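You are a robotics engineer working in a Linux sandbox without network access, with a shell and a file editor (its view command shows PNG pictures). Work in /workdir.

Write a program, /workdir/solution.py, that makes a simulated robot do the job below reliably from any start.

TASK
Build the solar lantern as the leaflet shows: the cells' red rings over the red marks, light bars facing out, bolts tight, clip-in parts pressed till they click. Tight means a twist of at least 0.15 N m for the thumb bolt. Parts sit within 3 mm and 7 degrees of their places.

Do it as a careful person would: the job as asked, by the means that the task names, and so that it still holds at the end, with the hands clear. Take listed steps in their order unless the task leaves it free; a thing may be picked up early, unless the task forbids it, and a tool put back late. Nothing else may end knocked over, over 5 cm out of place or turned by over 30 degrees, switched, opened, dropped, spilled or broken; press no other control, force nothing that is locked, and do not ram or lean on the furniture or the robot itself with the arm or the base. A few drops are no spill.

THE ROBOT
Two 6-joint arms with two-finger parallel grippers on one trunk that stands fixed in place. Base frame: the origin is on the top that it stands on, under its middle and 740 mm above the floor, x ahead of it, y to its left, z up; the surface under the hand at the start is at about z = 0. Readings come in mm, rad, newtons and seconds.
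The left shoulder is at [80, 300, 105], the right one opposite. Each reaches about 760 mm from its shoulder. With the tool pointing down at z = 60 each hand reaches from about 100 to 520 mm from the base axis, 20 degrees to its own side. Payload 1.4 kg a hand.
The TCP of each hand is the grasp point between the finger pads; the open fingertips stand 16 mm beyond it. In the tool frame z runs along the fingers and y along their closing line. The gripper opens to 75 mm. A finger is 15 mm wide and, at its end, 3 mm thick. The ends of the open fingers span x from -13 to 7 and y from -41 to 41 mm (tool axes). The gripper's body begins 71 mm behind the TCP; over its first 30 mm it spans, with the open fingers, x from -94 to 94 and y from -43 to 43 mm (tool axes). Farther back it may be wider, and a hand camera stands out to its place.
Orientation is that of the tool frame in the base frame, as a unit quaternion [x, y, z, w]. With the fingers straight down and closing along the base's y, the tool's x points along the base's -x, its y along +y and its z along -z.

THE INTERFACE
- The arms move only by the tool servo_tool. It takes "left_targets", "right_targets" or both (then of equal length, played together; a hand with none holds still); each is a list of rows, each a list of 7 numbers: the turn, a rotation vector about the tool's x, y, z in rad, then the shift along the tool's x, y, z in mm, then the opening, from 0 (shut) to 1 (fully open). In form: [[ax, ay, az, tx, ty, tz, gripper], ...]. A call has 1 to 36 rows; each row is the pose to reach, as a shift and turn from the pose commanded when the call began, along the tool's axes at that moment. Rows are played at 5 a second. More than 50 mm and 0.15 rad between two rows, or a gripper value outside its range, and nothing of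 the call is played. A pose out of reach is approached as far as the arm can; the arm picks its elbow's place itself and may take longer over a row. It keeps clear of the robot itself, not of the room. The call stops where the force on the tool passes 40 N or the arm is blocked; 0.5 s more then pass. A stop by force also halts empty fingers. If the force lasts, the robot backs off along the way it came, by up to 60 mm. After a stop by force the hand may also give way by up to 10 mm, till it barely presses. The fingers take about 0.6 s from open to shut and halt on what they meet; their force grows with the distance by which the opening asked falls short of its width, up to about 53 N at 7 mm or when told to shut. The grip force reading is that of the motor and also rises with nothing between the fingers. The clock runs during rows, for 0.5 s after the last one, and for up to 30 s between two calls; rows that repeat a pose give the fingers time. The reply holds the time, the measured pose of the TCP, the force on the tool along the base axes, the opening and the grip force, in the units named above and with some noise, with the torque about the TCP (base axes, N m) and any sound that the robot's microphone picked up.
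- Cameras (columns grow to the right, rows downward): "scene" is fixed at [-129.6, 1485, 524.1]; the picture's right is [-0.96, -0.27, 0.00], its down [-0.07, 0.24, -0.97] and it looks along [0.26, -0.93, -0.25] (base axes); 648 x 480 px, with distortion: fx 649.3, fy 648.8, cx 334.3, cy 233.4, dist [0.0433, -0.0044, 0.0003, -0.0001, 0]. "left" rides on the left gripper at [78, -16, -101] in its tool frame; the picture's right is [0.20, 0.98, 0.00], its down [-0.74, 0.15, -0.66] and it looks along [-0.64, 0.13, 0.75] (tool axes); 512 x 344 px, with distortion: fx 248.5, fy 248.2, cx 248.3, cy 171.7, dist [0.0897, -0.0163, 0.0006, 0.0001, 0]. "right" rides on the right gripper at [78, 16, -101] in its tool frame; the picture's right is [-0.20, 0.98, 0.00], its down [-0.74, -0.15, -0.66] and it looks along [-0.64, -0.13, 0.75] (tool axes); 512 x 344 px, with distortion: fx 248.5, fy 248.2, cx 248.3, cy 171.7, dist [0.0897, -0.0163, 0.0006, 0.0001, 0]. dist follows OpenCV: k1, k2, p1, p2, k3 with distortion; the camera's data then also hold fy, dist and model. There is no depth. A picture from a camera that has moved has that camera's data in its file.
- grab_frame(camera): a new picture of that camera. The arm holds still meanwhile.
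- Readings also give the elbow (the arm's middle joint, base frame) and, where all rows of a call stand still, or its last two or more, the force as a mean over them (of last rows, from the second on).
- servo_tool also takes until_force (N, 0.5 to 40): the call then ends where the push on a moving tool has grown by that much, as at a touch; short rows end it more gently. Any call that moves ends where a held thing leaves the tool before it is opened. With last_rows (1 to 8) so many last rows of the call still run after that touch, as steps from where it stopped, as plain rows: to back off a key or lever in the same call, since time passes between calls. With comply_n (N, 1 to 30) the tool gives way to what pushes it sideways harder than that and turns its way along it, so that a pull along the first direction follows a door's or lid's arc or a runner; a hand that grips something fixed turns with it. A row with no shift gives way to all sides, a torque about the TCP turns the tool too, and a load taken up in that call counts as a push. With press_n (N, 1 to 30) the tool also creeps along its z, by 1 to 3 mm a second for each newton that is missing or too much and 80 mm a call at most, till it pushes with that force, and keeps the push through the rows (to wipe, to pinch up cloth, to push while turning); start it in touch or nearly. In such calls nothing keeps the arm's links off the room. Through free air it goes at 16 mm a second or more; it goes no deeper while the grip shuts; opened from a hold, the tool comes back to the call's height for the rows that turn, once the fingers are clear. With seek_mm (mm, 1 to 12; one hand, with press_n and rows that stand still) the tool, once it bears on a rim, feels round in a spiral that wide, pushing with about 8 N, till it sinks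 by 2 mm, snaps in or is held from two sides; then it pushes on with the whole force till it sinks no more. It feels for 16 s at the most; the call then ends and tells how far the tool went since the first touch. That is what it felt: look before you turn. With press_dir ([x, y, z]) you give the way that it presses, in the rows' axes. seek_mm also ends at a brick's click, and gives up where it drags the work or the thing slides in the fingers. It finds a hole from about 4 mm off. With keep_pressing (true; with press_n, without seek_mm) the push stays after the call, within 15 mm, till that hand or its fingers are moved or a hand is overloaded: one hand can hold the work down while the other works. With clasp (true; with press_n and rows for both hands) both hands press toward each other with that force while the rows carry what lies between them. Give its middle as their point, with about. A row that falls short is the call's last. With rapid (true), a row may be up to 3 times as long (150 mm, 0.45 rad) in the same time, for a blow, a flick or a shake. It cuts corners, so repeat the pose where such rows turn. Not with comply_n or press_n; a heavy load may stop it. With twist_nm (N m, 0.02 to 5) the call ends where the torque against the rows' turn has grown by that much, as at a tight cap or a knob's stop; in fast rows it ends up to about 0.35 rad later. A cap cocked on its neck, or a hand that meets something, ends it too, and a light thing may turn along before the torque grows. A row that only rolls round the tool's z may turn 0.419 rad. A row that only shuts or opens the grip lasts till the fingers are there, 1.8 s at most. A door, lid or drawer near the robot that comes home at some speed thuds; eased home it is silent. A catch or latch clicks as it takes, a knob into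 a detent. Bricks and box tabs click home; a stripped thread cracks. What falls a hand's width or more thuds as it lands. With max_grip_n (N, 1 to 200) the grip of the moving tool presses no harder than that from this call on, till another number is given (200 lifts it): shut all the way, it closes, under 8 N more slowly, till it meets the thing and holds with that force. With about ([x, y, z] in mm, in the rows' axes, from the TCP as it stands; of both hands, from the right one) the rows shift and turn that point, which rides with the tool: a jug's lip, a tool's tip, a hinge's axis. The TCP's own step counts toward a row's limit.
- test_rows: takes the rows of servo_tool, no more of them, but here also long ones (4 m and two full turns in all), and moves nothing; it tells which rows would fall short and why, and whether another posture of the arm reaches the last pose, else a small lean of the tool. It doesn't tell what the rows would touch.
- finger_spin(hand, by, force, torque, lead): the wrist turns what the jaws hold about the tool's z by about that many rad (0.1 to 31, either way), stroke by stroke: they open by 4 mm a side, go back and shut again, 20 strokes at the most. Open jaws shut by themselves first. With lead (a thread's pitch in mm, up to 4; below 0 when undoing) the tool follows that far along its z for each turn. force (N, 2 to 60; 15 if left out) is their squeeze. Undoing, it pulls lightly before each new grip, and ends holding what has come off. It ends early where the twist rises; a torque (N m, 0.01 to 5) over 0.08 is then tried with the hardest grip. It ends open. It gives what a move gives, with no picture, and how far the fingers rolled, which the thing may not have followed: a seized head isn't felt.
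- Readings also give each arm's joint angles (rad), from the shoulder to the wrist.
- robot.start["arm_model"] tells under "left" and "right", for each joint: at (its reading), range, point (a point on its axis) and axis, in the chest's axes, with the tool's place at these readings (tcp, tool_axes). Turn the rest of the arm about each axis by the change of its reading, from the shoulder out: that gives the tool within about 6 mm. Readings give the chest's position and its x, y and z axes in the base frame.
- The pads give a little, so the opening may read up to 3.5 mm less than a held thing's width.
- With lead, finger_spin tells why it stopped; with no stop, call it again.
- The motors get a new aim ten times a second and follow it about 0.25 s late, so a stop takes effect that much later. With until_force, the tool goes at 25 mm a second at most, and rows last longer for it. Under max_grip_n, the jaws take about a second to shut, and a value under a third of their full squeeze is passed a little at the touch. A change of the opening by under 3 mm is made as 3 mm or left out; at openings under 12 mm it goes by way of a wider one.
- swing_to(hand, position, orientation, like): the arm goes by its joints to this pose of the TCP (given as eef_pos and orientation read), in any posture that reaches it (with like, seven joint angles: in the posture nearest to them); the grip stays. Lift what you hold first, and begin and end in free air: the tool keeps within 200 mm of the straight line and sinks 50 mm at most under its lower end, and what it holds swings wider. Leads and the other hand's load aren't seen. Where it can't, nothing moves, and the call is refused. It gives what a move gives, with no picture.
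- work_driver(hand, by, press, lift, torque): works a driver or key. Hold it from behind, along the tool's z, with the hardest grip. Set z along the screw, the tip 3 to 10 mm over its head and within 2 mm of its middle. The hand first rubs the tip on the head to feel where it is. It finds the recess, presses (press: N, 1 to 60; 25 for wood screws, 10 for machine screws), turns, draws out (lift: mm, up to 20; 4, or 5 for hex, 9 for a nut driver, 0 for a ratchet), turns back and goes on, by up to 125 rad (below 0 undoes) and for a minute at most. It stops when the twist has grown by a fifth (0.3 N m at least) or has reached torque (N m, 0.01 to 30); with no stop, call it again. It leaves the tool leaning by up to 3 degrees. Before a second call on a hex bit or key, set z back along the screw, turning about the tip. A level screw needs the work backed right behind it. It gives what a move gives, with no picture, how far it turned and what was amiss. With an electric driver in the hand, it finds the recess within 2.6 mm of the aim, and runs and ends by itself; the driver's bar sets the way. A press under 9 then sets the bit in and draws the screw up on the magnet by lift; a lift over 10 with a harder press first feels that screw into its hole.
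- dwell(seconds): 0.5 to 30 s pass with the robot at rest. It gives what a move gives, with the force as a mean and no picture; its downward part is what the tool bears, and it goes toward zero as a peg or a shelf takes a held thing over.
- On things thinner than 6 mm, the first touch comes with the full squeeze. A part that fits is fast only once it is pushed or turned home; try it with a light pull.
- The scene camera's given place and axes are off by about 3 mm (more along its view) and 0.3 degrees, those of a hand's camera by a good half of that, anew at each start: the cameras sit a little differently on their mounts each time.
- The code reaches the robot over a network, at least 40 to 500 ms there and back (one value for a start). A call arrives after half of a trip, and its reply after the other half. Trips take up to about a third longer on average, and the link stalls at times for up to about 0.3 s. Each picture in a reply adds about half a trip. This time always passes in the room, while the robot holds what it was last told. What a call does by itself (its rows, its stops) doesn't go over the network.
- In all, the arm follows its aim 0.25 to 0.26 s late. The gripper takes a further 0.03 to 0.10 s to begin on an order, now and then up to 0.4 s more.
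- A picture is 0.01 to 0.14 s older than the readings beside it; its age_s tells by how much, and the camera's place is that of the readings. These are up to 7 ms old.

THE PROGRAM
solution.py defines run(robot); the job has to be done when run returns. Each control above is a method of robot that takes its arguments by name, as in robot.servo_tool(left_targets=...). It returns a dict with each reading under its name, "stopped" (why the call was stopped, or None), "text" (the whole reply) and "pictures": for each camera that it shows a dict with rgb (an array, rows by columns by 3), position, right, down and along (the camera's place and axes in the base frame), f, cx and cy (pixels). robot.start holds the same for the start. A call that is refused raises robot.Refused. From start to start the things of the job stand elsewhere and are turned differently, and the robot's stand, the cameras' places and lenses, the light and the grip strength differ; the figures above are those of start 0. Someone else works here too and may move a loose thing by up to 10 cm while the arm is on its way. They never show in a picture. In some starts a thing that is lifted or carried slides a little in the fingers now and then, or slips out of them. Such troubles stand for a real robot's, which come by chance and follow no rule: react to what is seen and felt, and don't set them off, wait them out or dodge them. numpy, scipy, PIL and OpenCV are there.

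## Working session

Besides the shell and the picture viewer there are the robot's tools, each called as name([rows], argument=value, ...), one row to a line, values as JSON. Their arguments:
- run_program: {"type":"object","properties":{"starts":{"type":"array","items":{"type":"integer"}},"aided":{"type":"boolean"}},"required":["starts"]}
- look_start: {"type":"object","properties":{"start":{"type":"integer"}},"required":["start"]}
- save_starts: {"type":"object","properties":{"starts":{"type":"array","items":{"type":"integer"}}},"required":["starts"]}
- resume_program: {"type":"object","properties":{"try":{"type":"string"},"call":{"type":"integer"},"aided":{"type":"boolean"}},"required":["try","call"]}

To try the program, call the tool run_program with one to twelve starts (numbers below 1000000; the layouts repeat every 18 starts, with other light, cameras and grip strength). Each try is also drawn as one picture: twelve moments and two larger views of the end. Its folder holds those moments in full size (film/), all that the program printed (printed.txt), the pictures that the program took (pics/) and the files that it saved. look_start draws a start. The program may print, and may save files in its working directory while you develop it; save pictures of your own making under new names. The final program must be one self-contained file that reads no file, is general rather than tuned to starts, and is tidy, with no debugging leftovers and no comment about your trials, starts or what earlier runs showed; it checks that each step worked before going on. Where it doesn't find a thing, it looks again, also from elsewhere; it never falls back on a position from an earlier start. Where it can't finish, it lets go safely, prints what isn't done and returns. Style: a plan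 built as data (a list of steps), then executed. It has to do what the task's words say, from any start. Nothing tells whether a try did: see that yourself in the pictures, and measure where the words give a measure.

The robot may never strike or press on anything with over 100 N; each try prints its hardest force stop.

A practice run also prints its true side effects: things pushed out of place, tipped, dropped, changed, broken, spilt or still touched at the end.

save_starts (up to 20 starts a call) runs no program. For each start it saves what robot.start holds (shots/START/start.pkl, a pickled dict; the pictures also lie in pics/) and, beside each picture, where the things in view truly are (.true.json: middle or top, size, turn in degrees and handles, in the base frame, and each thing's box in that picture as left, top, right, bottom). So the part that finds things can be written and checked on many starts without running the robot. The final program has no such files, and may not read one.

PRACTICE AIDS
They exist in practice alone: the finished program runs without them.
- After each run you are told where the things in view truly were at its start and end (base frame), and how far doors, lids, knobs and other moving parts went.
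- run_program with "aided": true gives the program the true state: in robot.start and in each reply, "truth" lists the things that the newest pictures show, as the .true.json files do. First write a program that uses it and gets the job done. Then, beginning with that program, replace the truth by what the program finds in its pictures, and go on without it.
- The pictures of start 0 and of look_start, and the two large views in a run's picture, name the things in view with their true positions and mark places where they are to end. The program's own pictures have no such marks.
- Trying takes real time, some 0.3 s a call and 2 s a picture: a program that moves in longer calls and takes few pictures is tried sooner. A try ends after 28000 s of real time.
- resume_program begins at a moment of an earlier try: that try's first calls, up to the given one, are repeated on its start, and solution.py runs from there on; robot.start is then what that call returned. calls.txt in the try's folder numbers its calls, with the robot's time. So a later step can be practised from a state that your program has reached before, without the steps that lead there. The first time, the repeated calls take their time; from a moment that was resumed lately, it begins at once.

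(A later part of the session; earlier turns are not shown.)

```bash
cd /workdir; ls; wc -l src/* dev/*
```

```text
__pycache__
bak
dev
pics
runs
shots
solution.py
src
start0
      106 src/10_geom.py
      235 src/20_solids.py
      286 src/30_vision.py
      108 src/35_parts.py
      107 src/40_kinematics.py
      132 src/45_belief.py
      197 src/50_arm.py
      241 src/55_eyes.py
       76 src/57_clutter.py
      167 src/60_room.py
      250 src/65_grasps.py
      200 src/70_bench.py
      117 src/75_hands.py
       40 src/78_sites.py
       25 src/80_plan.py
      149 src/83_fitting.py
      107 src/84_screwing.py
      205 src/85_build.py
        9 src/90_run.py
       58 dev/all.py
   296818 dev/b5.pkl
       25 dev/base0.py
       60 dev/dbg.py
       43 dev/ds.py
        7 dev/ed.py
        3 dev/lg.sh
       41 dev/m1.py
        7 dev/mk.sh
       20 dev/ov.py
       14 dev/pecks.py
       16 dev/rec.py
       19 dev/sheet.py
       38 dev/t_find.py
       25 dev/t_plan.py
       13 dev/t_site.py
      132 dev/tools.py
      100 dev/x_base.py
       52 dev/x_bolt.py
       22 dev/x_land.py
       12 dev/x_run.py
       16 dev/x_survey.py
   300298 total
```

```bash
cd /workdir; cat src/80_plan* src/83_fitting* src/84_screwing*
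```

```text
# ---------------------------------------------------------------- the plan

# seat: the part's pose in the foot's frame. entry, clip: the heights over the seat at which it first meets what takes it
# and at which its clip stops it. drop: how far over the seat it may be let go. press: the push that sends it home, in N.
Step = namedtuple('Step', 'name kind host seat entry clip drop press')
# twist: in N m, with room for the joints' friction.
Tighten = namedtuple('Tighten', 'name host twist')
PLAN = [
    Step('first cell', 'cell', 'foot', shift(CELL_X, CELL_YS[0], 14.7), 9, 5, 3, 16),
    Step('second cell', 'cell', 'foot', shift(CELL_X, CELL_YS[1], 14.7), 9, 5, 3, 16),
    Step('dimmer board', 'board', 'foot', shift(38, 0, 12.2), 3, 0, 1, 8),
    Step('deck', 'deck', 'foot', shift(0, 0, 15), 31, 0, 0, 8),
    Step('port stopper', 'stopper', 'deck', shift(-38, 0, 29.6), 5.8, 2.3, 0, 22),
    Step('dimmer knob', 'knob', 'deck', shift(38, 0, 36.5), 9.7, 2, 0, 22),
    Step('lamp core', 'core', 'deck', shift(0, 0, 39.7), 14.3, 0, 0, 8),
    *[Step(f'light bar {k + 1}', 'bar', 'lamp core', rot_z(90 * k) @ shift(0, -11.05, 44), 33.7, 0, 22, 0) for k in range(4)],
    Step('globe', 'globe', 'deck', shift(0, 0, 35.4), 60.6, 0, 0, 0),
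    Step('mirror disc', 'disc', 'globe', shift(0, 0, 100.4), 9, 0, 0, 0),
    *[Step(f'pillar {k + 1}', 'pillar', 'deck', shift(x, 0, 35.4), 7.7, 0, 0, 0) for k, x in enumerate(BOLT_XS)],
    Step('roof', 'roof', 'deck', shift(0, 0, 117.5), 6, 0, 0, 8),
    *[Step(f'thumb bolt {k + 1}', 'bolt', 'roof', shift(x, 0, 12), 121.5, 0, 0, 0) for k, x in enumerate(BOLT_XS)],
    *[Tighten(f'tightening thumb bolt {k}', f'thumb bolt {k}', 0.3) for k in (1, 2)],
    Step('solar panel', 'panel', 'roof', shift(0, 0, 131.9), 1.6, 1, 3, 22),
    Step('handle', 'handle', 'roof', shift(0, 0, 133.5), 7.6, 2, 3, 22),
]
# ---------------------------------------------------------------- fitting a held part

SEARCH = [(*(0.5 * np.sqrt(k) * np.array([np.cos(2.4 * k), np.sin(2.4 * k)])), np.sin(1.3 * k)) for k in range(18)]
LET_GO = spread_of(0.7, 0.7, 3, 2, 2, 2)


class Fitting:
    """A held part on its way into its seat. Heights are those of the part over its seat."""

    def __init__(self, builder, step, move):
        self.builder, self.step, self.move = builder, step, move
        self.arm, self.part = move.arm, move.arm.held
        wanted = (inv(builder.goal(step)) @ move.place.tool @ self.part.local)[:3, :3]
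        self.clicks_before = builder.clicks()
        self.twin = max(twins_of(step.kind), key=lambda twin: np.trace(twin[:3, :3].T @ wanted))

    def goal(self):
        return self.builder.goal(self.step) @ self.twin

    def tool(self, height, aside=(0, 0, 0)):
        """Where the hand has to be. Aside are two shifts and a turn; the turn moves the part's ends by as many mm."""
        swing = rot_z(aside[2] / max(self.part.shape.high[0], 15) / DEG * (self.part.looks.turns > 0))
        return shift(*aside[:2], height) @ self.goal() @ swing @ inv(self.part.local)

    def offset(self):
        return self.part.pose()[:3, 3] - self.goal()[:3, 3]

    def clicked(self):
        return self.step.clip > 0 and self.builder.clicks() > self.clicks_before

    def doubt(self):
        """How unsure the place of the part over its seat is, sideways, in mm."""
        rows = self.part.pose()[:2, :3]
        doubt = self.builder.belief.doubt(self.part, self.builder.placed[self.step.host][0])[:3, :3]
        return np.sqrt(np.linalg.eigvalsh(rows @ doubt @ rows.T)[-1])

    def sight(self, helper):
        """Looks at the part and at the lantern with both hands' cameras."""
        builder, arm, part = self.builder, self.arm, self.part
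        view = builder.snap(arm)
        builder.see_held(view, part)
        builder.see_lantern(view, self.step)
        if helper:
            builder.see_lantern(helper, self.step)
            to_part = adjoint(inv(part.local))
            builder.eyes.observe(helper, part, 0.38, 0.5 * to_part @ SLIDE @ to_part.T)
        slid = twist_of(part.local @ arm.hold)
        if builder.read_details([view, helper or view], part) or norm(slid[:3]) > 5 or abs(slid[4]) > 8 * DEG:
            self.withdraw()
            raise Setback(f'the {part.kind} does not lie in the fingers as planned')

    def withdraw(self):
        self.arm.slide_to(raised(self.arm.hand.pose(), max(self.step.entry + 12 - self.offset()[2], 1)), 5)

    def approach(self):
        builder, arm, step, part = self.builder, self.arm, self.step, self.part
        if not builder.travel(arm, arm.joints_for(self.tool(step.entry + 12))):
            builder.put_aside(arm)
            raise Setback('no way to the lantern')
        end = spread_over(part.shape.skin[part.shape.skin[:, 2] < part.shape.low[2] + 50], 20)
        eyes = [arm.camera.pose()[:3, 3]]
        for _ in range(3):
            points = np.vstack([apply(part.pose(), end), apply(raised(self.goal(), step.entry - 10), end)])
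            self.sight(builder.view_of(arm.other, points, pitch=30, unlike=eyes))
            eyes = eyes[1:] + [arm.other.camera.pose()[:3, 3]]
            if self.doubt() < 0.8:
                break
        arm.slide_to(self.tool(step.entry + 4), 4)
        self.sight(builder.snap(arm.other))

    def lower(self, aside, lowest):
        """Lets the part down in short strokes till it bears on something. Gives its height there."""
        height = self.offset()[2]
        while True:
            self.arm.slide_to(self.tool(max(height - 8.5, lowest - 5), aside), 2.2, free=False)
            before, height = height, self.offset()[2]
            if height <= lowest or height > before - 5:
                return height

    def insert(self):
        """Tries one spot after another, wherever the part catches, till it is down as far as it goes without force."""
        step, arm = self.step, self.arm
        lowest = max(self.move.place.extra, step.clip)
        lowest += np.clip((step.entry - lowest) / 2, 1.5, 2.5)
        caught = step.entry
        for count, aside in enumerate(SEARCH):
            arm.slide_to(self.tool(caught + 2.5, aside), 3)
            if count % 5 == 4:
                self.sight(self.builder.snap(arm.other))
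            arm.home_on(self.tool(caught + 2.5, aside), 0.6, 1)
            caught = self.lower(aside, lowest)
            if caught <= lowest or self.clicked():
                return
        self.withdraw()
        raise Setback(f'the {step.kind} does not go in')

    def release(self):
        builder, step, arm, part, move = self.builder, self.step, self.arm, self.part, self.move
        if move.place.extra == 0 and step.press:
            builder.push(arm, step.press, apply(part.local, part.shape.low * EZ))
        host = builder.placed[step.host][0]
        part.put(host, inv(host.pose()) @ self.goal(), LET_GO)
        builder.let_go(arm, move.place.opening, move.back)

    def inspect(self):
        """Looks at the part where it should sit, from elsewhere too if need be. Tells whether it was seen."""
        builder, part = self.builder, self.part
        points, eyes, scores = apply(part.pose(), spread_over(part.shape.skin, 30)), [], []
        for count, arm in enumerate([self.arm, self.arm.other] * 2):
            view = builder.snap(arm) if count < 2 else builder.view_of(arm, points, pitch=35, unlike=eyes)
            if view:
                eyes.append(view.camera()[:3, 3])
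                builder.see_lantern(view, self.step)
                scores.append(builder.eyes.observe(view, part, 0.38) or 0)
            if count and max(scores) > 0.5:
                break
        return max(scores) > 0.38

    def misfit(self):
        """How far the part is beside its seat, and how high over it at the most."""
        shifts = apply(self.part.pose(), self.part.shape.skin) - apply(self.goal(), self.part.shape.skin)
        return norm(self.offset()[:2]), max(self.offset()[2], 0.7 * shifts[:, 2].max())

    def secure(self):
        """Presses the part till it clicks or sits. If it lies askew, it has to be taken up again."""
        builder, step, part = self.builder, self.step, self.part
        for again in range(4):
            if not self.inspect() and not self.clicked():
                builder.lose(part)
                raise Setback(f'the {part.kind} is not in its place')
            beside, over = self.misfit()
            if self.clicked() or (beside < 2.8 and over < 2.4 and not step.clip):
                return
            if again == 3 or beside > 4 or not step.press:
                break
            builder.poke(apply(part.pose(), part.shape.high * EZ), step.press + 4 * again)
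            if self.clicked():
                part.put(part.parent, inv(part.parent.pose()) @ self.goal(), IN_SEAT)
                return
            part.loosen(LET_GO)
        raise Setback(f'the {part.kind} does not sit right')

    def run(self):
        self.approach()
        self.insert()
        self.release()
        self.secure()
        self.part.built = True
        self.builder.placed[self.step.name] = self.part, self.builder.seat_of(self.step) @ self.twin
# ---------------------------------------------------------------- turning a thumb bolt

HEAD, HEAD_WIDTH, THREAD, PITCH, STROKE_STEP = 134.0, 22.0, 5.5, 0.8, 8
ON_HEAD = (TIP - 3) * EZ
Stroke = namedtuple('Stroke', 'cost arm tools')


def plan_stroke(room, arm, low, high):
    """The best clockwise sweep of a hand round an upright bolt's head that goes down from one point to another."""
    best, headings = Stroke(np.inf, arm, None), np.arange(720, 0, -STROKE_STEP)
    for lean in (0, 5, -5, 10, -10, 15, -15, 22, -22, 30, -30):
        tools = spin(2, headings * DEG) @ rot_y(lean) @ DOWN @ shift(*-ON_HEAD)
        costs = reach_costs(arm, shift(*low) @ tools, backed(shift(*high) @ tools, 6))
        rows = np.flatnonzero(costs < 0.7)
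        if len(rows):
            rows = rows[room.arm_gaps(arm, arm.joints_for(shift(*low) @ raised(tools[rows], 2)), HEAD_WIDTH + 9) > 1.5]
        for run in np.split(rows, np.flatnonzero(np.diff(rows) > 1) + 1):
            cost = abs(lean) / 10 + 60 / min(len(run) - 1, 20) if len(run) > 4 else np.inf
            if cost < best.cost:
                spare = max(len(run) - 21, 0) // 2
                best = Stroke(cost, arm, tools[run[spare:spare + 21]])
    return best


class Screwing:
    """A thumb bolt that stands in its thread is run down with a light grip and then tightened."""

    def __init__(self, builder, step):
        self.builder, self.step = builder, step
        self.bolt, seat = builder.placed[step.host]
        high = self.head()[:3, 3]
        low = high - (high[2] - (seat[2, 3] + HEAD - THREAD)) * EZ
        _, self.arm, self.tools = min((plan_stroke(builder.room(self.bolt), arm, low, high) for arm in builder.arms),
                                      key=lambda stroke: stroke.cost)
        if self.tools is None:
            raise Trouble('no hand can turn the bolt')

    def head(self):
        return shift(*apply(self.bolt.pose(), HEAD * EZ))

    def look(self):
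        view = self.builder.snap(self.arm)
        self.builder.see_lantern(view, self.step)
        self.bolt.loosen(spread_of(0.2, 0.2, 0.7, 0.05, 0.05, 0))
        self.builder.eyes.observe(view, self.bolt, 0.38)

    def swing_back(self, number):
        """Opens the fingers and takes them round to a numbered place in the stroke."""
        arm, path = self.arm, self.arm.joints_for(self.head() @ self.tools)
        if arm.opening < HEAD_WIDTH:
            arm.grip(HEAD_WIDTH + 9)
        if arm.adrift:
            arm.anchor()
        now = np.nanargmin(norm(path - arm.joints))
        arm.follow([joints for joints in path[np.linspace(now, number, abs(now - number) + 1).astype(int)]
                    if np.isfinite(joints).all()])
        self.look()
        arm.home_on(self.head() @ self.tools[number], 0.8, 1)

    def sweep(self):
        """One stroke. Tells whether the bolt went round freely."""
        arm = self.arm
        self.swing_back(0)
        arm.grip(0, 14)
        if abs(arm.width - HEAD_WIDTH) > 4:
            raise Setback('the fingers missed the bolt')
        path = [joints + arm.give(joints, -3 * EZ, ON_HEAD) for joints in arm.joints_for(self.head() @ self.tools[1:])
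                if np.isfinite(joints).all()]
        return arm.follow(path, free=False, twist_nm=0.15)

    def tighten(self):
        """Winds the wrist up against the bolt, time after time. Tells whether the bolt bore the twist."""
        arm, borne = self.arm, 0
        self.swing_back(len(self.tools) // 3)
        arm.grip(0, 45)
        for count in range(8):
            down = -EZ @ arm.hand.pose()[:3, :3]
            screws = joint_screws(arm.sign, arm.joints)
            rates = np.linalg.solve(screws, np.r_[np.cross(ON_HEAD, down), down])
            aim = (arm.joints + screws[3:].T @ down * 1000 * self.step.twist / STIFFNESS
                   + arm.give(arm.joints, -min(2 * count, 10) * EZ, ON_HEAD) + np.where(rates > 0, *arm.lag) * (abs(rates) > 0.05))
            arm.play([arm.aim + (aim - arm.aim) * share for share in (0.25, 0.5, 0.75, 1, 1, 1)])
            borne += rates @ (STIFFNESS * (arm.aim - arm.joints)) / 1000 > self.step.twist
            if borne == 2:
                break
        arm.play([arm.aim + (arm.joints - arm.aim) * share for share in (0.5, 0.85)])
        return borne == 2

    def run(self):
        builder, arm = self.builder, self.arm
        builder.park(arm.other)
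        middle = self.tools[len(self.tools) // 2]
        if not any(builder.travel(arm, joints, HEAD_WIDTH + 12) for back in (16, 12, 8)
                   for joints in [arm.joints_for(backed(self.head() @ middle, back))] if joint_room(joints) > -0.02):
            raise Setback('no way to the bolt')
        self.look()
        arm.slide_to(self.head() @ middle, 5)
        strokes = int(THREAD / PITCH * 360 / (STROKE_STEP * (len(self.tools) - 1)))
        try:
            for count in range(2 * strokes):
                if (not self.sweep() or (count > strokes and count % 3 == 0)) and self.tighten():
                    break
            else:
                raise Setback('the bolt does not get tight')
        finally:
            builder.let_go(arm, HEAD_WIDTH + 12, 16)
        builder.placed[self.step.name] = builder.placed[self.step.host]
```

```bash
cd /workdir; cat src/85_build* src/90_run*
```

```text
# ---------------------------------------------------------------- the build

class Builder(Hands):
    def __init__(self, robot):
        super().__init__(robot)
        self.foot = self.one('foot')
        self.placed = {'foot': (self.foot, UPRIGHT)}

    def seat_of(self, step):
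        """A cell is turned so that its ring comes over the mark in its pocket."""
        turned = step.kind == 'cell' and any(x < CELL_X and y == step.seat[1, 3] for x, y in self.marks)
        return step.seat @ HALF_TURN if turned else step.seat

    def goal(self, step):
        host, seat = self.placed[step.host]
        return host.pose() @ inv(seat) @ self.seat_of(step)

    def anchors(self, step):
        names = dict.fromkeys(['foot', 'deck', 'roof', step.host])
        return [self.placed[name][0] for name in names if name in self.placed and self.placed[name][0].kind != 'bolt']

    def see_lantern(self, view, step):
        """Follows the lantern by the parts of it that matter for a step."""
        self.foot.loosen(level_doubt(self.foot.pose(), 0.6, 0.02, 0.02, 0.5))
        anchors = self.anchors(step)
        plain = any(view.share_in_sight(thing.shape, thing.pose()) > 0.6 for thing in anchors)
        for shaken in (0, 1):
            self.foot.loosen(shaken * level_doubt(self.foot.pose(), 6, 0.02, 0.02, 5))
            scores = [score for thing in anchors for score in [self.eyes.observe(view, thing, 0.42)] if score is not None]
            if not plain or max(scores, default=1) > 0.42:
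                return
        self.lose(self.foot)
        raise Setback('the lantern is not where it was')

    def rate_sites(self, steps):
        """Poses for the foot, with the costs of doing the steps there."""
        lantern = self.family(self.foot)
        places = [(x, y) for x in range(150, 431, 28) for y in range(-180, 331, 34)]
        sites, costs = free_spots(self.room(*lantern), self.foot.shape, UPRIGHT, places, range(0, 360, 20))
        keep = np.argsort(costs + norm(sites[:, :2, 3] - (230, 0)) / 40)[:360]
        sites, costs = np.r_[[self.foot.pose()], sites[keep]], np.r_[0, costs[keep]]
        scene = [(thing.shape, inv(self.foot.pose()) @ thing.pose()) for thing in lantern]
        gone = list(lantern)
        for step in (step for step in steps if isinstance(step, Step)):
            part = next((thing for thing in self.things if thing.kind == step.kind and thing not in gone), None)
            gone.append(part)
            if part.known and step.kind not in ('knob', 'core', 'globe', 'disc', 'pillar'):
                grasps, least = some_grasps(step.kind), np.inf
                pick = Pick(self.room(*gone), step.kind, part.pose(), self.lift_of(part))
                for arm in self.arms:
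                    picks = end_costs(pick, arm, grasps)
                    if step.kind in ('stopper', 'handle'):
                        rest = lying(part.shape, LAYS.get(step.kind, part.looks.rests)[0])
                        picks = np.minimum(picks, REGRASP / 2 + table_grasps(arm, step.kind, grasps, rest))
                    least = np.minimum(least, spot_costs(arm, step.kind, grasps, grasps.cost + picks, sites, self.seat_of(step),
                                                         scene, step.entry + 12, min(step.drop, 16)))
                costs = costs + np.minimum(least, 40)
            scene = scene + [(part.shape, step.seat)]
        return sites, costs

    def set_down(self, part, goal):
        """Moves a part to another place on the bench."""
        place = Place(self.room(*self.family(part)), part.kind, [goal], 22, 0)
        move = plan_move(self.arms, grasps_of(part.kind), self.pick_of(part), place)
        if not move:
            return False
        self.take(part, move)
        self.lay_down(move)
        return True

    def lay_down(self, move):
        arm, part = move.arm, move.arm.held
        goal = move.place.tool @ inv(move.hold)
        if not self.travel(arm, arm.joints_for(raised(goal @ inv(part.local), 22))):
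            raise Setback(f'no way to lay the {part.kind} down')
        self.see_held(self.snap(arm), part)
        arm.slide_to(raised(goal @ inv(part.local), 4), 6)
        arm.slide_to(raised(goal @ inv(part.local), -1.5), 2, free=False)
        part.lay(settled(part.shape, part.pose()), 2, 3)
        self.let_go(arm, move.place.opening, move.back)
        self.check_on(self.snap(arm), part)

    def put_aside(self, arm):
        """Lays what a hand holds on a free spot of the bench, in a way that its grip allows."""
        part, room = arm.held, self.room(*self.family(arm.held))
        ways = [*LAYS.get(part.kind, ()), *part.looks.rests]
        for clear, way in itertools.product((25, 10), ways + [way @ HALF_TURN for way in ways]):
            lay = lying(part.shape, way)
            frames, costs = free_spots(room, part.shape, lay, SPARE_PLACES, range(0, 360, 30), clear)
            rows = np.argsort(costs + norm(frames[:, :2, 3] - arm.base[:2, 3] - (260, 0)) / 150)
            for batch in np.array_split(frames[rows[:240]], 4) if len(rows) > 4 else ():
                move = self.plan_held(arm, Place(room, part.kind, batch @ lay, 22, 0))
                if move:
                    return self.lay_down(move)
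        raise Trouble(f'there is no place to put the {part.kind} down')

    def stand_foot(self, steps):
        for arm in self.arms:
            if arm.held:
                self.put_aside(arm)
        sites, costs = self.rate_sites(steps)
        costs[0] -= 4
        for row in np.argsort(costs)[:12]:
            if row == 0 or self.set_down(self.foot, sites[row]):
                return

    def relay(self, part, step):
        """Lays a part down elsewhere or on another face, so that a hand can take it the way that its step needs."""
        grasps = some_grasps(part.kind)
        pick, place = self.pick_of(part), self.place_of(step, part)
        picks, places = (np.array([grasps.cost + end_costs(end, arm, grasps) for arm in self.arms]) for end in (pick, place))
        lays = [lying(part.shape, way) for way in LAYS.get(part.kind, part.looks.rests[:1])]
        if any(self.set_down(part, goal) for goal in self.waystations(part, grasps, lays, picks, places, place)):
            return True
        onward = np.full(len(grasps.cost), np.inf)
        for lay in lays:
            last = table_grasps(self.arms[0], part.kind, grasps, settled(part.shape, lay)) + places.min(0)
            onward = np.minimum(onward, table_grasps(self.arms[0], part.kind, grasps, lay) + last.min())
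        now = settled(part.shape, pose(part.pose()[:3, :3]))
        onward[np.isfinite(picks).any(0)] = np.inf
        return any(self.set_down(part, goal) for goal in self.waystations(part, grasps, [now], picks, [grasps.cost + onward] * 2))

    def waystations(self, part, grasps, lays, picks, places, place=None):
        """Poses on the bench that suit both the grasps that bring a part and those that take it on, the best first."""
        room, options = self.room(part), []
        for number, lay in enumerate(lays):
            frames, costs = free_spots(room, part.shape, lay, SPARE_PLACES, range(0, 360, 30), 18)
            rows = np.argsort(costs + norm(frames[:, :2, 3] - part.middle()[:2]) / 300)[:360]
            frames, costs = frames[rows], costs[rows] + number
            for end, way in ((picks, lay), (places, settled(part.shape, lay))):
                costs += np.min([spot_costs(arm, part.kind, grasps, own, frames, way, [], 22)
                                 for arm, own in zip(self.arms, end)], 0)
            options += [(cost, frame @ lay) for cost, frame in zip(costs, frames) if np.isfinite(cost)]
        for _, goal in sorted(options, key=lambda option: option[0])[:40]:
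            pick = Pick(room, part.kind, settled(part.shape, goal), 22)
            onward = grasps._replace(cost=np.min(places, 0))
            if plan_move(self.arms, onward, pick, place):
                yield goal

    def place_of(self, step, part):
        return Place(self.room(part), step.kind, [self.goal(step)], step.entry + 12, step.drop)

    def plan_step(self, step):
        """The best part for a step and the way to bring it; a part that has left its holder comes first."""
        parts = [part for part in self.things if part.kind == step.kind and not part.built]
        parts = [part for part in parts if self.root_of(part).kind not in SEATS] or parts
        best = parts[0], None
        for part in parts:
            limit = best[1].cost - 0.5 if best[1] else np.inf
            move = plan_move(self.arms, grasps_of(step.kind), self.pick_of(part), self.place_of(step, part), limit)
            best = (part, move) if move else best
        return best

    def fit_part(self, step):
        for arm in self.arms:
            if arm.held:
                move = arm.held.kind == step.kind and self.plan_held(arm, self.place_of(step, arm.held))
                if move:
                    return Fitting(self, step, move).run()
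                self.put_aside(arm)
        part, move = self.plan_step(step)
        for _ in range(4):
            if not move and self.relay(part, step):
                part, move = self.plan_step(step)
        if not move:
            raise Trouble(f'no hand can bring the {step.kind} to its place')
        self.take(part, move)
        return Fitting(self, step, move).run()

    def do(self, step):
        if isinstance(step, Tighten):
            Screwing(self, step).run()
        else:
            self.fit_part(step)

    def recover(self):
        """Finds whatever is lost."""
        for thing in self.things:
            if not thing.known and thing.parent is None and not self.locate(thing):
                raise Trouble(f'the {thing.kind} is not to be found')

    def attempt(self, name, action, *arguments):
        for _ in range(8):
            try:
                self.recover()
                return action(*arguments)
            except Setback as setback:
                print(f'{name}: {setback}; trying again', flush=True)
        raise Trouble(f'{name} failed time after time')

    def build(self, plan):
        self.survey()
        self.attempt('standing the foot', self.stand_foot, plan)
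        for step in plan:
            self.attempt(step.name, self.do, step)

    def stand_back(self):
        """Lays down what the hands still hold, and takes them clear."""
        for arm in self.arms:
            with contextlib.suppress(Setback, Trouble):
                if arm.held:
                    self.put_aside(arm)
        for arm in 2 * self.arms:
            with contextlib.suppress(Setback):
                self.park(arm)
def run(robot):
    builder = Builder(robot)
    try:
        builder.build(PLAN)
    except (Trouble, Setback, robot.Refused) as trouble:
        print(f'Stopped: {trouble}')
    builder.stand_back()
    undone = [step.name for step in PLAN if step.name not in builder.placed]
    print('Not done: ' + ', '.join(undone) if undone else 'The lantern is built.')
```

```bash
cd /workdir; cat src/10_geom* src/35_parts* src/45_belief*
```

```text
import contextlib
import copy
import functools
import itertools
import re
from collections import namedtuple

import cv2
import numpy as np
from scipy.linalg import block_diag
from scipy.ndimage import distance_transform_edt, gaussian_filter1d, map_coordinates
from scipy.sparse.csgraph import dijkstra
from scipy.spatial import ConvexHull
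from scipy.spatial.transform import Rotation

# ---------------------------------------------------------------- geometry
# Lengths are in mm. Poses are 4 x 4 matrices. Twists are (shift, turn in rad).

DEG = np.pi / 180
EX, EY, EZ = np.eye(3)


def turn(vector):
    return cv2.Rodrigues(np.asarray(vector, float))[0]


def turn_of(rotation):
    return Rotation.from_matrix(rotation).as_rotvec()


def pose(rotation=None, at=(0, 0, 0)):
    out = np.eye(4)
    if rotation is not None:
        out[:3, :3] = rotation
    out[:3, 3] = at
    return out


def shift(x=0.0, y=0.0, z=0.0):
    return pose(at=(x, y, z))


def rot_x(degrees):
    return pose(turn(EX * degrees * DEG))


def rot_y(degrees):
    return pose(turn(EY * degrees * DEG))


def rot_z(degrees):
    return pose(turn(EZ * degrees * DEG))


def inv(m):
    return pose(m[:3, :3].T, -m[:3, :3].T @ m[:3, 3])


def apply(m, points):
    return np.asarray(points, float) @ m[:3, :3].T + m[:3, 3]


def carried(poses, balls):
    """Balls (x, y, z, radius) as each of the poses carries them."""
    balls = np.asarray(balls, float)
    points = balls[..., :3] @ np.swapaxes(poses[..., :3, :3], -1, -2) + poses[..., None, :3, 3]
    return np.concatenate([points, np.broadcast_to(balls[..., 3:], points.shape[:-1] + (1,))], -1)


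def step_of(twist):
    return pose(turn(twist[3:]), twist[:3])


def twist_of(m):
    return np.r_[m[:3, 3], turn_of(m[:3, :3])]


def adjoint(m):
    """Maps a twist in the frame m to the frame that m is given in."""
    out = np.zeros((6, 6))
    out[:3, :3] = out[3:, 3:] = m[:3, :3]
    out[:3, 3:] = np.cross(m[:3, 3], m[:3, :3].T).T
    return out


def blend(a, b, share):
    step = turn_of(a[:3, :3].T @ b[:3, :3]) * share
    return pose(a[:3, :3] @ turn(step), a[:3, 3] + share * (b[:3, 3] - a[:3, 3]))


def norm(vectors):
    return np.linalg.norm(vectors, axis=-1)


def unit(vectors):
    return vectors / np.maximum(norm(vectors), 1e-9)[..., None]


def yaw_of(m):
    return np.arctan2(m[1, 0], m[0, 0]) / DEG


def wrap(degrees):
    return (degrees + 180) % 360 - 180


# ---------------------------------------------------------------- the kit

def foot_shape(marks=()):
    """The foot; marks are the x and y of its red marks."""
    pockets = [Prism('black', 67.6, 19.1, 5.7, 20, x=CELL_X, y=y, light=0.75) for y in CELL_YS]
    pockets.append(Prism('black', 23.6, 41.6, 12.2, 20, x=38, light=0.85))
    return Shape(
        Prism('black', 140, 56, 0, 15, 12.2, holes=pockets),
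        *[rod('brass', 11, 15, 20, x=x, holes=[rod('dark', 6, 10, 25, x=x)]) for x in BOLT_XS],
        *[Prism('steel', 1, 8, 5.7, 15.2, x=CELL_X + end, y=y) for y in CELL_YS for end in (-33.5, 33.5)],
        *[Prism('red', 13.5, 16.3, 1, 5.9, x=x, y=y) for x, y in marks])


def deck_shape():
    holes = [Prism('grey', 5.8, 13.4, 13.5, 30, x=-38, light=0.4), rod('dark', 7.4, -1, 30, x=38)]
    holes += [rod('green', 5.8, -1, 30, x=x, light=0.25) for x in BOLT_XS]
    return Shape(
        Prism('green', 140, 56, 0, 20.4, 12.4, holes=holes),
        rod('white', 42.3, 20.4, 24.7), Prism('brass', 9.7, 9.7, 24.7, 39),
        *[rod('green', 19, 20.4, 28.1, x=x, holes=[rod('green', 14.6, 10, 40, x=x, light=0.6)]) for x in BOLT_XS])


def core_shape():
    slots = [Prism('alloy', 18.4, 5.6, 0, 38, y=11.9, frame=rot_z(side),
                   holes=[Prism('alloy', 15.1, 3.9, 2, 39, y=11.05, frame=rot_z(side), light=0.8),
                          Prism('alloy', 8.7, 6, 2, 39, y=15, frame=rot_z(side), light=0.8)])
             for side in range(0, 360, 90)]
    return Shape(Prism('alloy', 18.3, 18.3, 0, 38, holes=[Prism('dark', 10.3, 10.3, -1, 39, light=3)]), *slots)


def roof_shape():
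    holes = [Prism('green', 67.4, 45.1, 14.4, 20, light=0.85)]
    holes += [rod('green', 7.7, -1, 20, x=x, light=0.25) for x in (-42, 42)]
    holes += [rod('green', 6, -1, 20, x=x, light=0.25) for x in BOLT_XS]
    return Shape(Prism('green', 140, 56, 0, 16, 12, holes=holes),
                 *[Prism('copper', 6.5, 8.5, 13, 14.5, x=x) for x in (-22, 22)])


def handle_shape():
    flat = rot_x(90)
    gaps = [Prism('yellow', 71.6, 50.3, -20, 20, 2, y=5.15, frame=flat), Prism('yellow', 120, 30, -30, 0)]
    return Shape(Prism('yellow', 94.4, 59.8, -6.1, 6.1, 8.2, y=9.9, frame=flat, holes=gaps),
                 *[rod('yellow', 7, -7.6, 0, x=x) for x in (-42, 42)])


def tray_shape():
    holes = [Prism('dark', 67.8, 18.7, 7, 20, x=-52.3, y=y, light=3) for y in (-44.6, -8.4)]
    holes += [rod('dark', 7.8, 3, 20, x=x, y=38.5, light=3) for x in (2.3, 86.3)]
    holes.append(Prism('dark', 6, 13.5, 3, 20, x=72.5, y=-31.8, light=3))
    return Shape(Prism('tray', 192.6, 128.5, 0, 12.6, 4, holes=holes))


CELL_X, CELL_YS, MARK_OFFSET, BOLT_XS = -10.2, (-11.1, 11.1), 24.6, (-60, 60)
SHAPES = {
    'foot': foot_shape(),
    'cell': Shape(rod('purple', 18.4, -32.5, 32.5, frame=rot_y(90)), rod('red', 18.5, 18.2, 27, frame=rot_y(90))),
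    'board': Shape(Prism('blue', 22, 40, 0, 2), Prism('steel', 13, 13, 2, 10, light=1.15), rod('steel', 5.9, 10, 34),
                   *[Prism('black', 7, 7, 2, 3.3, x=-4 * side, y=13 * side) for side in (-1, 1)]),
    'deck': deck_shape(),
    'stopper': Shape(Prism('red', 12, 20, 5.8, 14), Prism('red', 5.6, 12.8, 0, 5.8)),
    'knob': Shape(rod('black', 15.4, 0, 15)),
    'core': core_shape(),
    'bar': Shape(Prism('steel', 12, 3, 0, 52), Prism('amber', 7.2, 0.2, 3, 48.3, y=-1.5)),
    'globe': Shape(rod('glass', 49.2, 0, 74, holes=[rod('glass', 43.4, -1, 75)])),
    'disc': Shape(rod('steel', 49, 9, 17), rod('steel', 38, 0, 9)),
    'pillar': Shape(rod('yellow', 14, 0, 88, holes=[rod('yellow', 6, -1, 90, light=0.3)])),
    'roof': roof_shape(),
    'bolt': Shape(rod('black', 22, 127.8, 140), rod('shank', 5, 0, 127.8)),
    'panel': Shape(Prism('navy', 66, 44, 0, 3.8)),
    'handle': handle_shape(),
    'tray': tray_shape(),
    'bar rack': Shape(Prism('grey', 170.4, 44, 0, 17.6, 3)),
    'pillar rack': Shape(Prism('grey', 192.6, 56, 0, 31.6, 3)),
}

SEATS = {  # where the parts are kept in their holders
    'tray': [('cell', shift(-52.3, -44.8, 16.4)), ('cell', shift(-52.3, -8.6, 16.4) @ rot_z(180)),
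             ('board', shift(24, -32, 20.4)), ('panel', shift(-52.3, 38.4, 20))],
    'bar rack': [('bar', shift(x, 0, 3)) for x in (-63, -21, 21, 63)],
    'pillar rack': [('pillar', shift(-75, 0, 10)), ('pillar', shift(-27, 0, 10)),
                    ('bolt', shift(24, 0, 4)), ('bolt', shift(76, 0, 4))],
}
SPARE_SEATS = {'handle': shift(44.3, 38.5, 12.6), 'stopper': shift(72.5, -31.8, 6.8)}  # in the tray
UPRIGHT, OVER, ON_SIDE, ON_END = np.eye(4), rot_x(180), rot_x(90), rot_y(90)

# How a kind is found: its telling colour, the place and area (mm2) of that colour, in how many turns about z
# it looks the same (0: it is round), and the ways in which it can lie on the bench, the usual one first.
Looks = namedtuple('Looks', 'paint spot area turns rests')
LOOKS = {
    'deck': Looks('green', (0, 0, 15), 6500, 1, [UPRIGHT, OVER]),
    'foot': Looks('black', (0, 0, 12), 6500, 1, [UPRIGHT]),
    'roof': Looks('green', (0, 0, 12), 7000, 2, [UPRIGHT, OVER]),
    'tray': Looks('purple', (-52.3, -26.7, 18), 900, 1, [UPRIGHT]),
    'pillar rack': Looks('yellow', (-51, 0, 65), 750, 1, [UPRIGHT]),
    'bar rack': Looks('grey', (0, 0, 14), 6000, 1, [UPRIGHT]),
    'handle': Looks('yellow', (0, 0, 26), 2000, 2, [ON_SIDE]),
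    'disc': Looks('grey', (0, 0, 16), 1500, 0, [UPRIGHT, OVER]),
    'globe': Looks('glass', (0, 0, 37), 2500, 0, [UPRIGHT, ON_END]),
    'core': Looks('grey', (0, 0, 28), 350, 4, [UPRIGHT, ON_END]),
    'stopper': Looks('red', (0, 0, 8), 300, 2, [ON_END, OVER, UPRIGHT, ON_SIDE]),
    'knob': Looks('black', (0, 0, 8), 260, 0, [UPRIGHT, ON_END]),
    'cell': Looks('purple', (-7, 0, 0), 900, 1, [UPRIGHT]),
    'board': Looks('blue', (0, 0, 2), 400, 2, [UPRIGHT]),
    'bar': Looks('yellow', (0, 0, 26), 300, 1, [rot_x(-90), ON_SIDE]),
    'pillar': Looks('yellow', (0, 0, 44), 1100, 0, [ON_END, UPRIGHT]),
    'bolt': Looks('black', (0, 0, 134), 330, 0, [rot_y(86.3)]),
    'panel': Looks('navy', (0, 0, 3), 2200, 2, [UPRIGHT]),
}
# ---------------------------------------------------------------- what the robot believes

def spread_of(*values):
    """A twist's covariance from its standard deviations: x, y, z in mm, then three turns in degrees."""
    return np.diag((np.array(values) * (1, 1, 1, DEG, DEG, DEG)) ** 2)


class Belief:
    """One Kalman filter over the errors of the arms, of the cameras' mounts and of the things' places."""

    def __init__(self):
        self.frames = []
        self.covariance = np.zeros((0, 0))

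    def enrol(self, frame, covariance):
        start = len(self.covariance)
        self.frames.append(frame)
        self.covariance = block_diag(self.covariance, covariance)
        return slice(start, len(self.covariance))

    def save(self):
        return self.covariance.copy(), [dict(vars(frame)) for frame in self.frames]

    def restore(self, saved):
        self.covariance = saved[0].copy()
        for frame, state in zip(self.frames, saved[1]):
            vars(frame).update(state)

    def relation(self, frame, reference):
        """The pose of a frame as seen from another, and how its error depends on the state."""
        seen = inv(reference.pose()) @ frame.pose()
        return seen, frame.jacobian() - adjoint(inv(seen)) @ reference.jacobian()

    def doubt(self, frame, reference):
        jacobian = self.relation(frame, reference)[1]
        return jacobian @ self.covariance @ jacobian.T

    def learn(self, frame, reference, seen, information):
        """Takes in a measurement of where a frame is, as seen from another."""
        expected, jacobian = self.relation(frame, reference)
        shared = self.covariance @ jacobian.T
        gain = shared @ np.linalg.solve(np.eye(6) + information @ jacobian @ shared, information)
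        change = gain @ twist_of(inv(expected) @ seen)
        self.covariance -= gain @ shared.T
        self.covariance = (self.covariance + self.covariance.T) / 2
        for each in self.frames:
            each.nudge(change[each.slots])


class Frame:
    """A pose on top of its parent's; its error is a twist in its own axes."""

    def __init__(self, belief, parent, local, covariance):
        self.belief, self.parent, self.local = belief, parent, local
        self.slots = belief.enrol(self, covariance)

    def pose(self):
        return self.parent.pose() @ self.local if self.parent else self.local

    def own_jacobian(self):
        return np.eye(6)

    def jacobian(self):
        out = np.zeros((6, len(self.belief.covariance)))
        if self.parent:
            out += adjoint(inv(self.local)) @ self.parent.jacobian()
        out[:, self.slots] += self.own_jacobian()
        return out

    def nudge(self, change):
        self.local = self.local @ step_of(change)

    def loosen(self, covariance):
        self.belief.covariance[self.slots, self.slots] += covariance

    def fade(self, share):
        """Keeps only this share of the link between the frame's error and all else."""
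        self.belief.covariance[self.slots] *= share
        self.belief.covariance[:, self.slots] *= share

    def put(self, parent, local, covariance):
        self.parent, self.local = parent, local
        self.fade(0)
        self.loosen(covariance)

    def turn_about(self, step):
        """The frame was believed to lie one way round, and lies another."""
        back, covariance = adjoint(inv(step)), self.belief.covariance
        self.local = self.local @ step
        covariance[self.slots] = back @ covariance[self.slots]
        covariance[:, self.slots] = covariance[:, self.slots] @ back.T

    def hang_on(self, parent):
        """From now on the frame moves with another parent; it stays where it is."""
        local, rows = self.belief.relation(self, parent)
        self.parent, self.local = parent, local
        covariance = self.belief.covariance
        covariance[self.slots] = rows @ covariance
        covariance[:, self.slots] = covariance @ rows.T


class Linkage(Frame):
    """The tool on an arm's stand. Each joint is off its reading by an offset and a sag under the hand's weight."""

    def __init__(self, belief, stand, sign):
        spread = np.array([1.5, 1.5, 1.5, 3.5, 2, 2, 0.01, 0.5, 0.5, 1.5, 1.5, 1.5]) * DEG
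        super().__init__(belief, stand, np.eye(4), np.diag(spread ** 2))
        self.sign, self.errors = sign, np.zeros(12)
        self.joints = self.settled = np.zeros(6)

    def levers(self, joints):
        """The weight's lever about each joint, per 400 mm."""
        *links, tool = link_poses(self.sign, joints)
        middle = tool[..., :3, :] @ (-40, 0, -120, 1)
        axes = ((2, self.sign), (1, 1), (1, 1), (1, 1), (2, -self.sign), (0, self.sign))
        return np.stack([way * np.cross(middle - link[..., :3, 3], link[..., :3, axis])[..., 2]
                         for link, (axis, way) in zip(links, axes)], -1) / 400

    def bend(self, joints):
        return self.errors[:6] + self.errors[6:] * self.levers(joints)

    def set(self, joints):
        self.joints = joints
        self.local = link_poses(self.sign, joints + self.bend(joints))[-1]

    def own_jacobian(self):
        screws = joint_screws(self.sign, self.joints + self.bend(self.joints))
        return np.c_[screws, screws * self.levers(self.joints)]

    def nudge(self, change):
        self.errors = self.errors + change
        self.set(self.joints)
```

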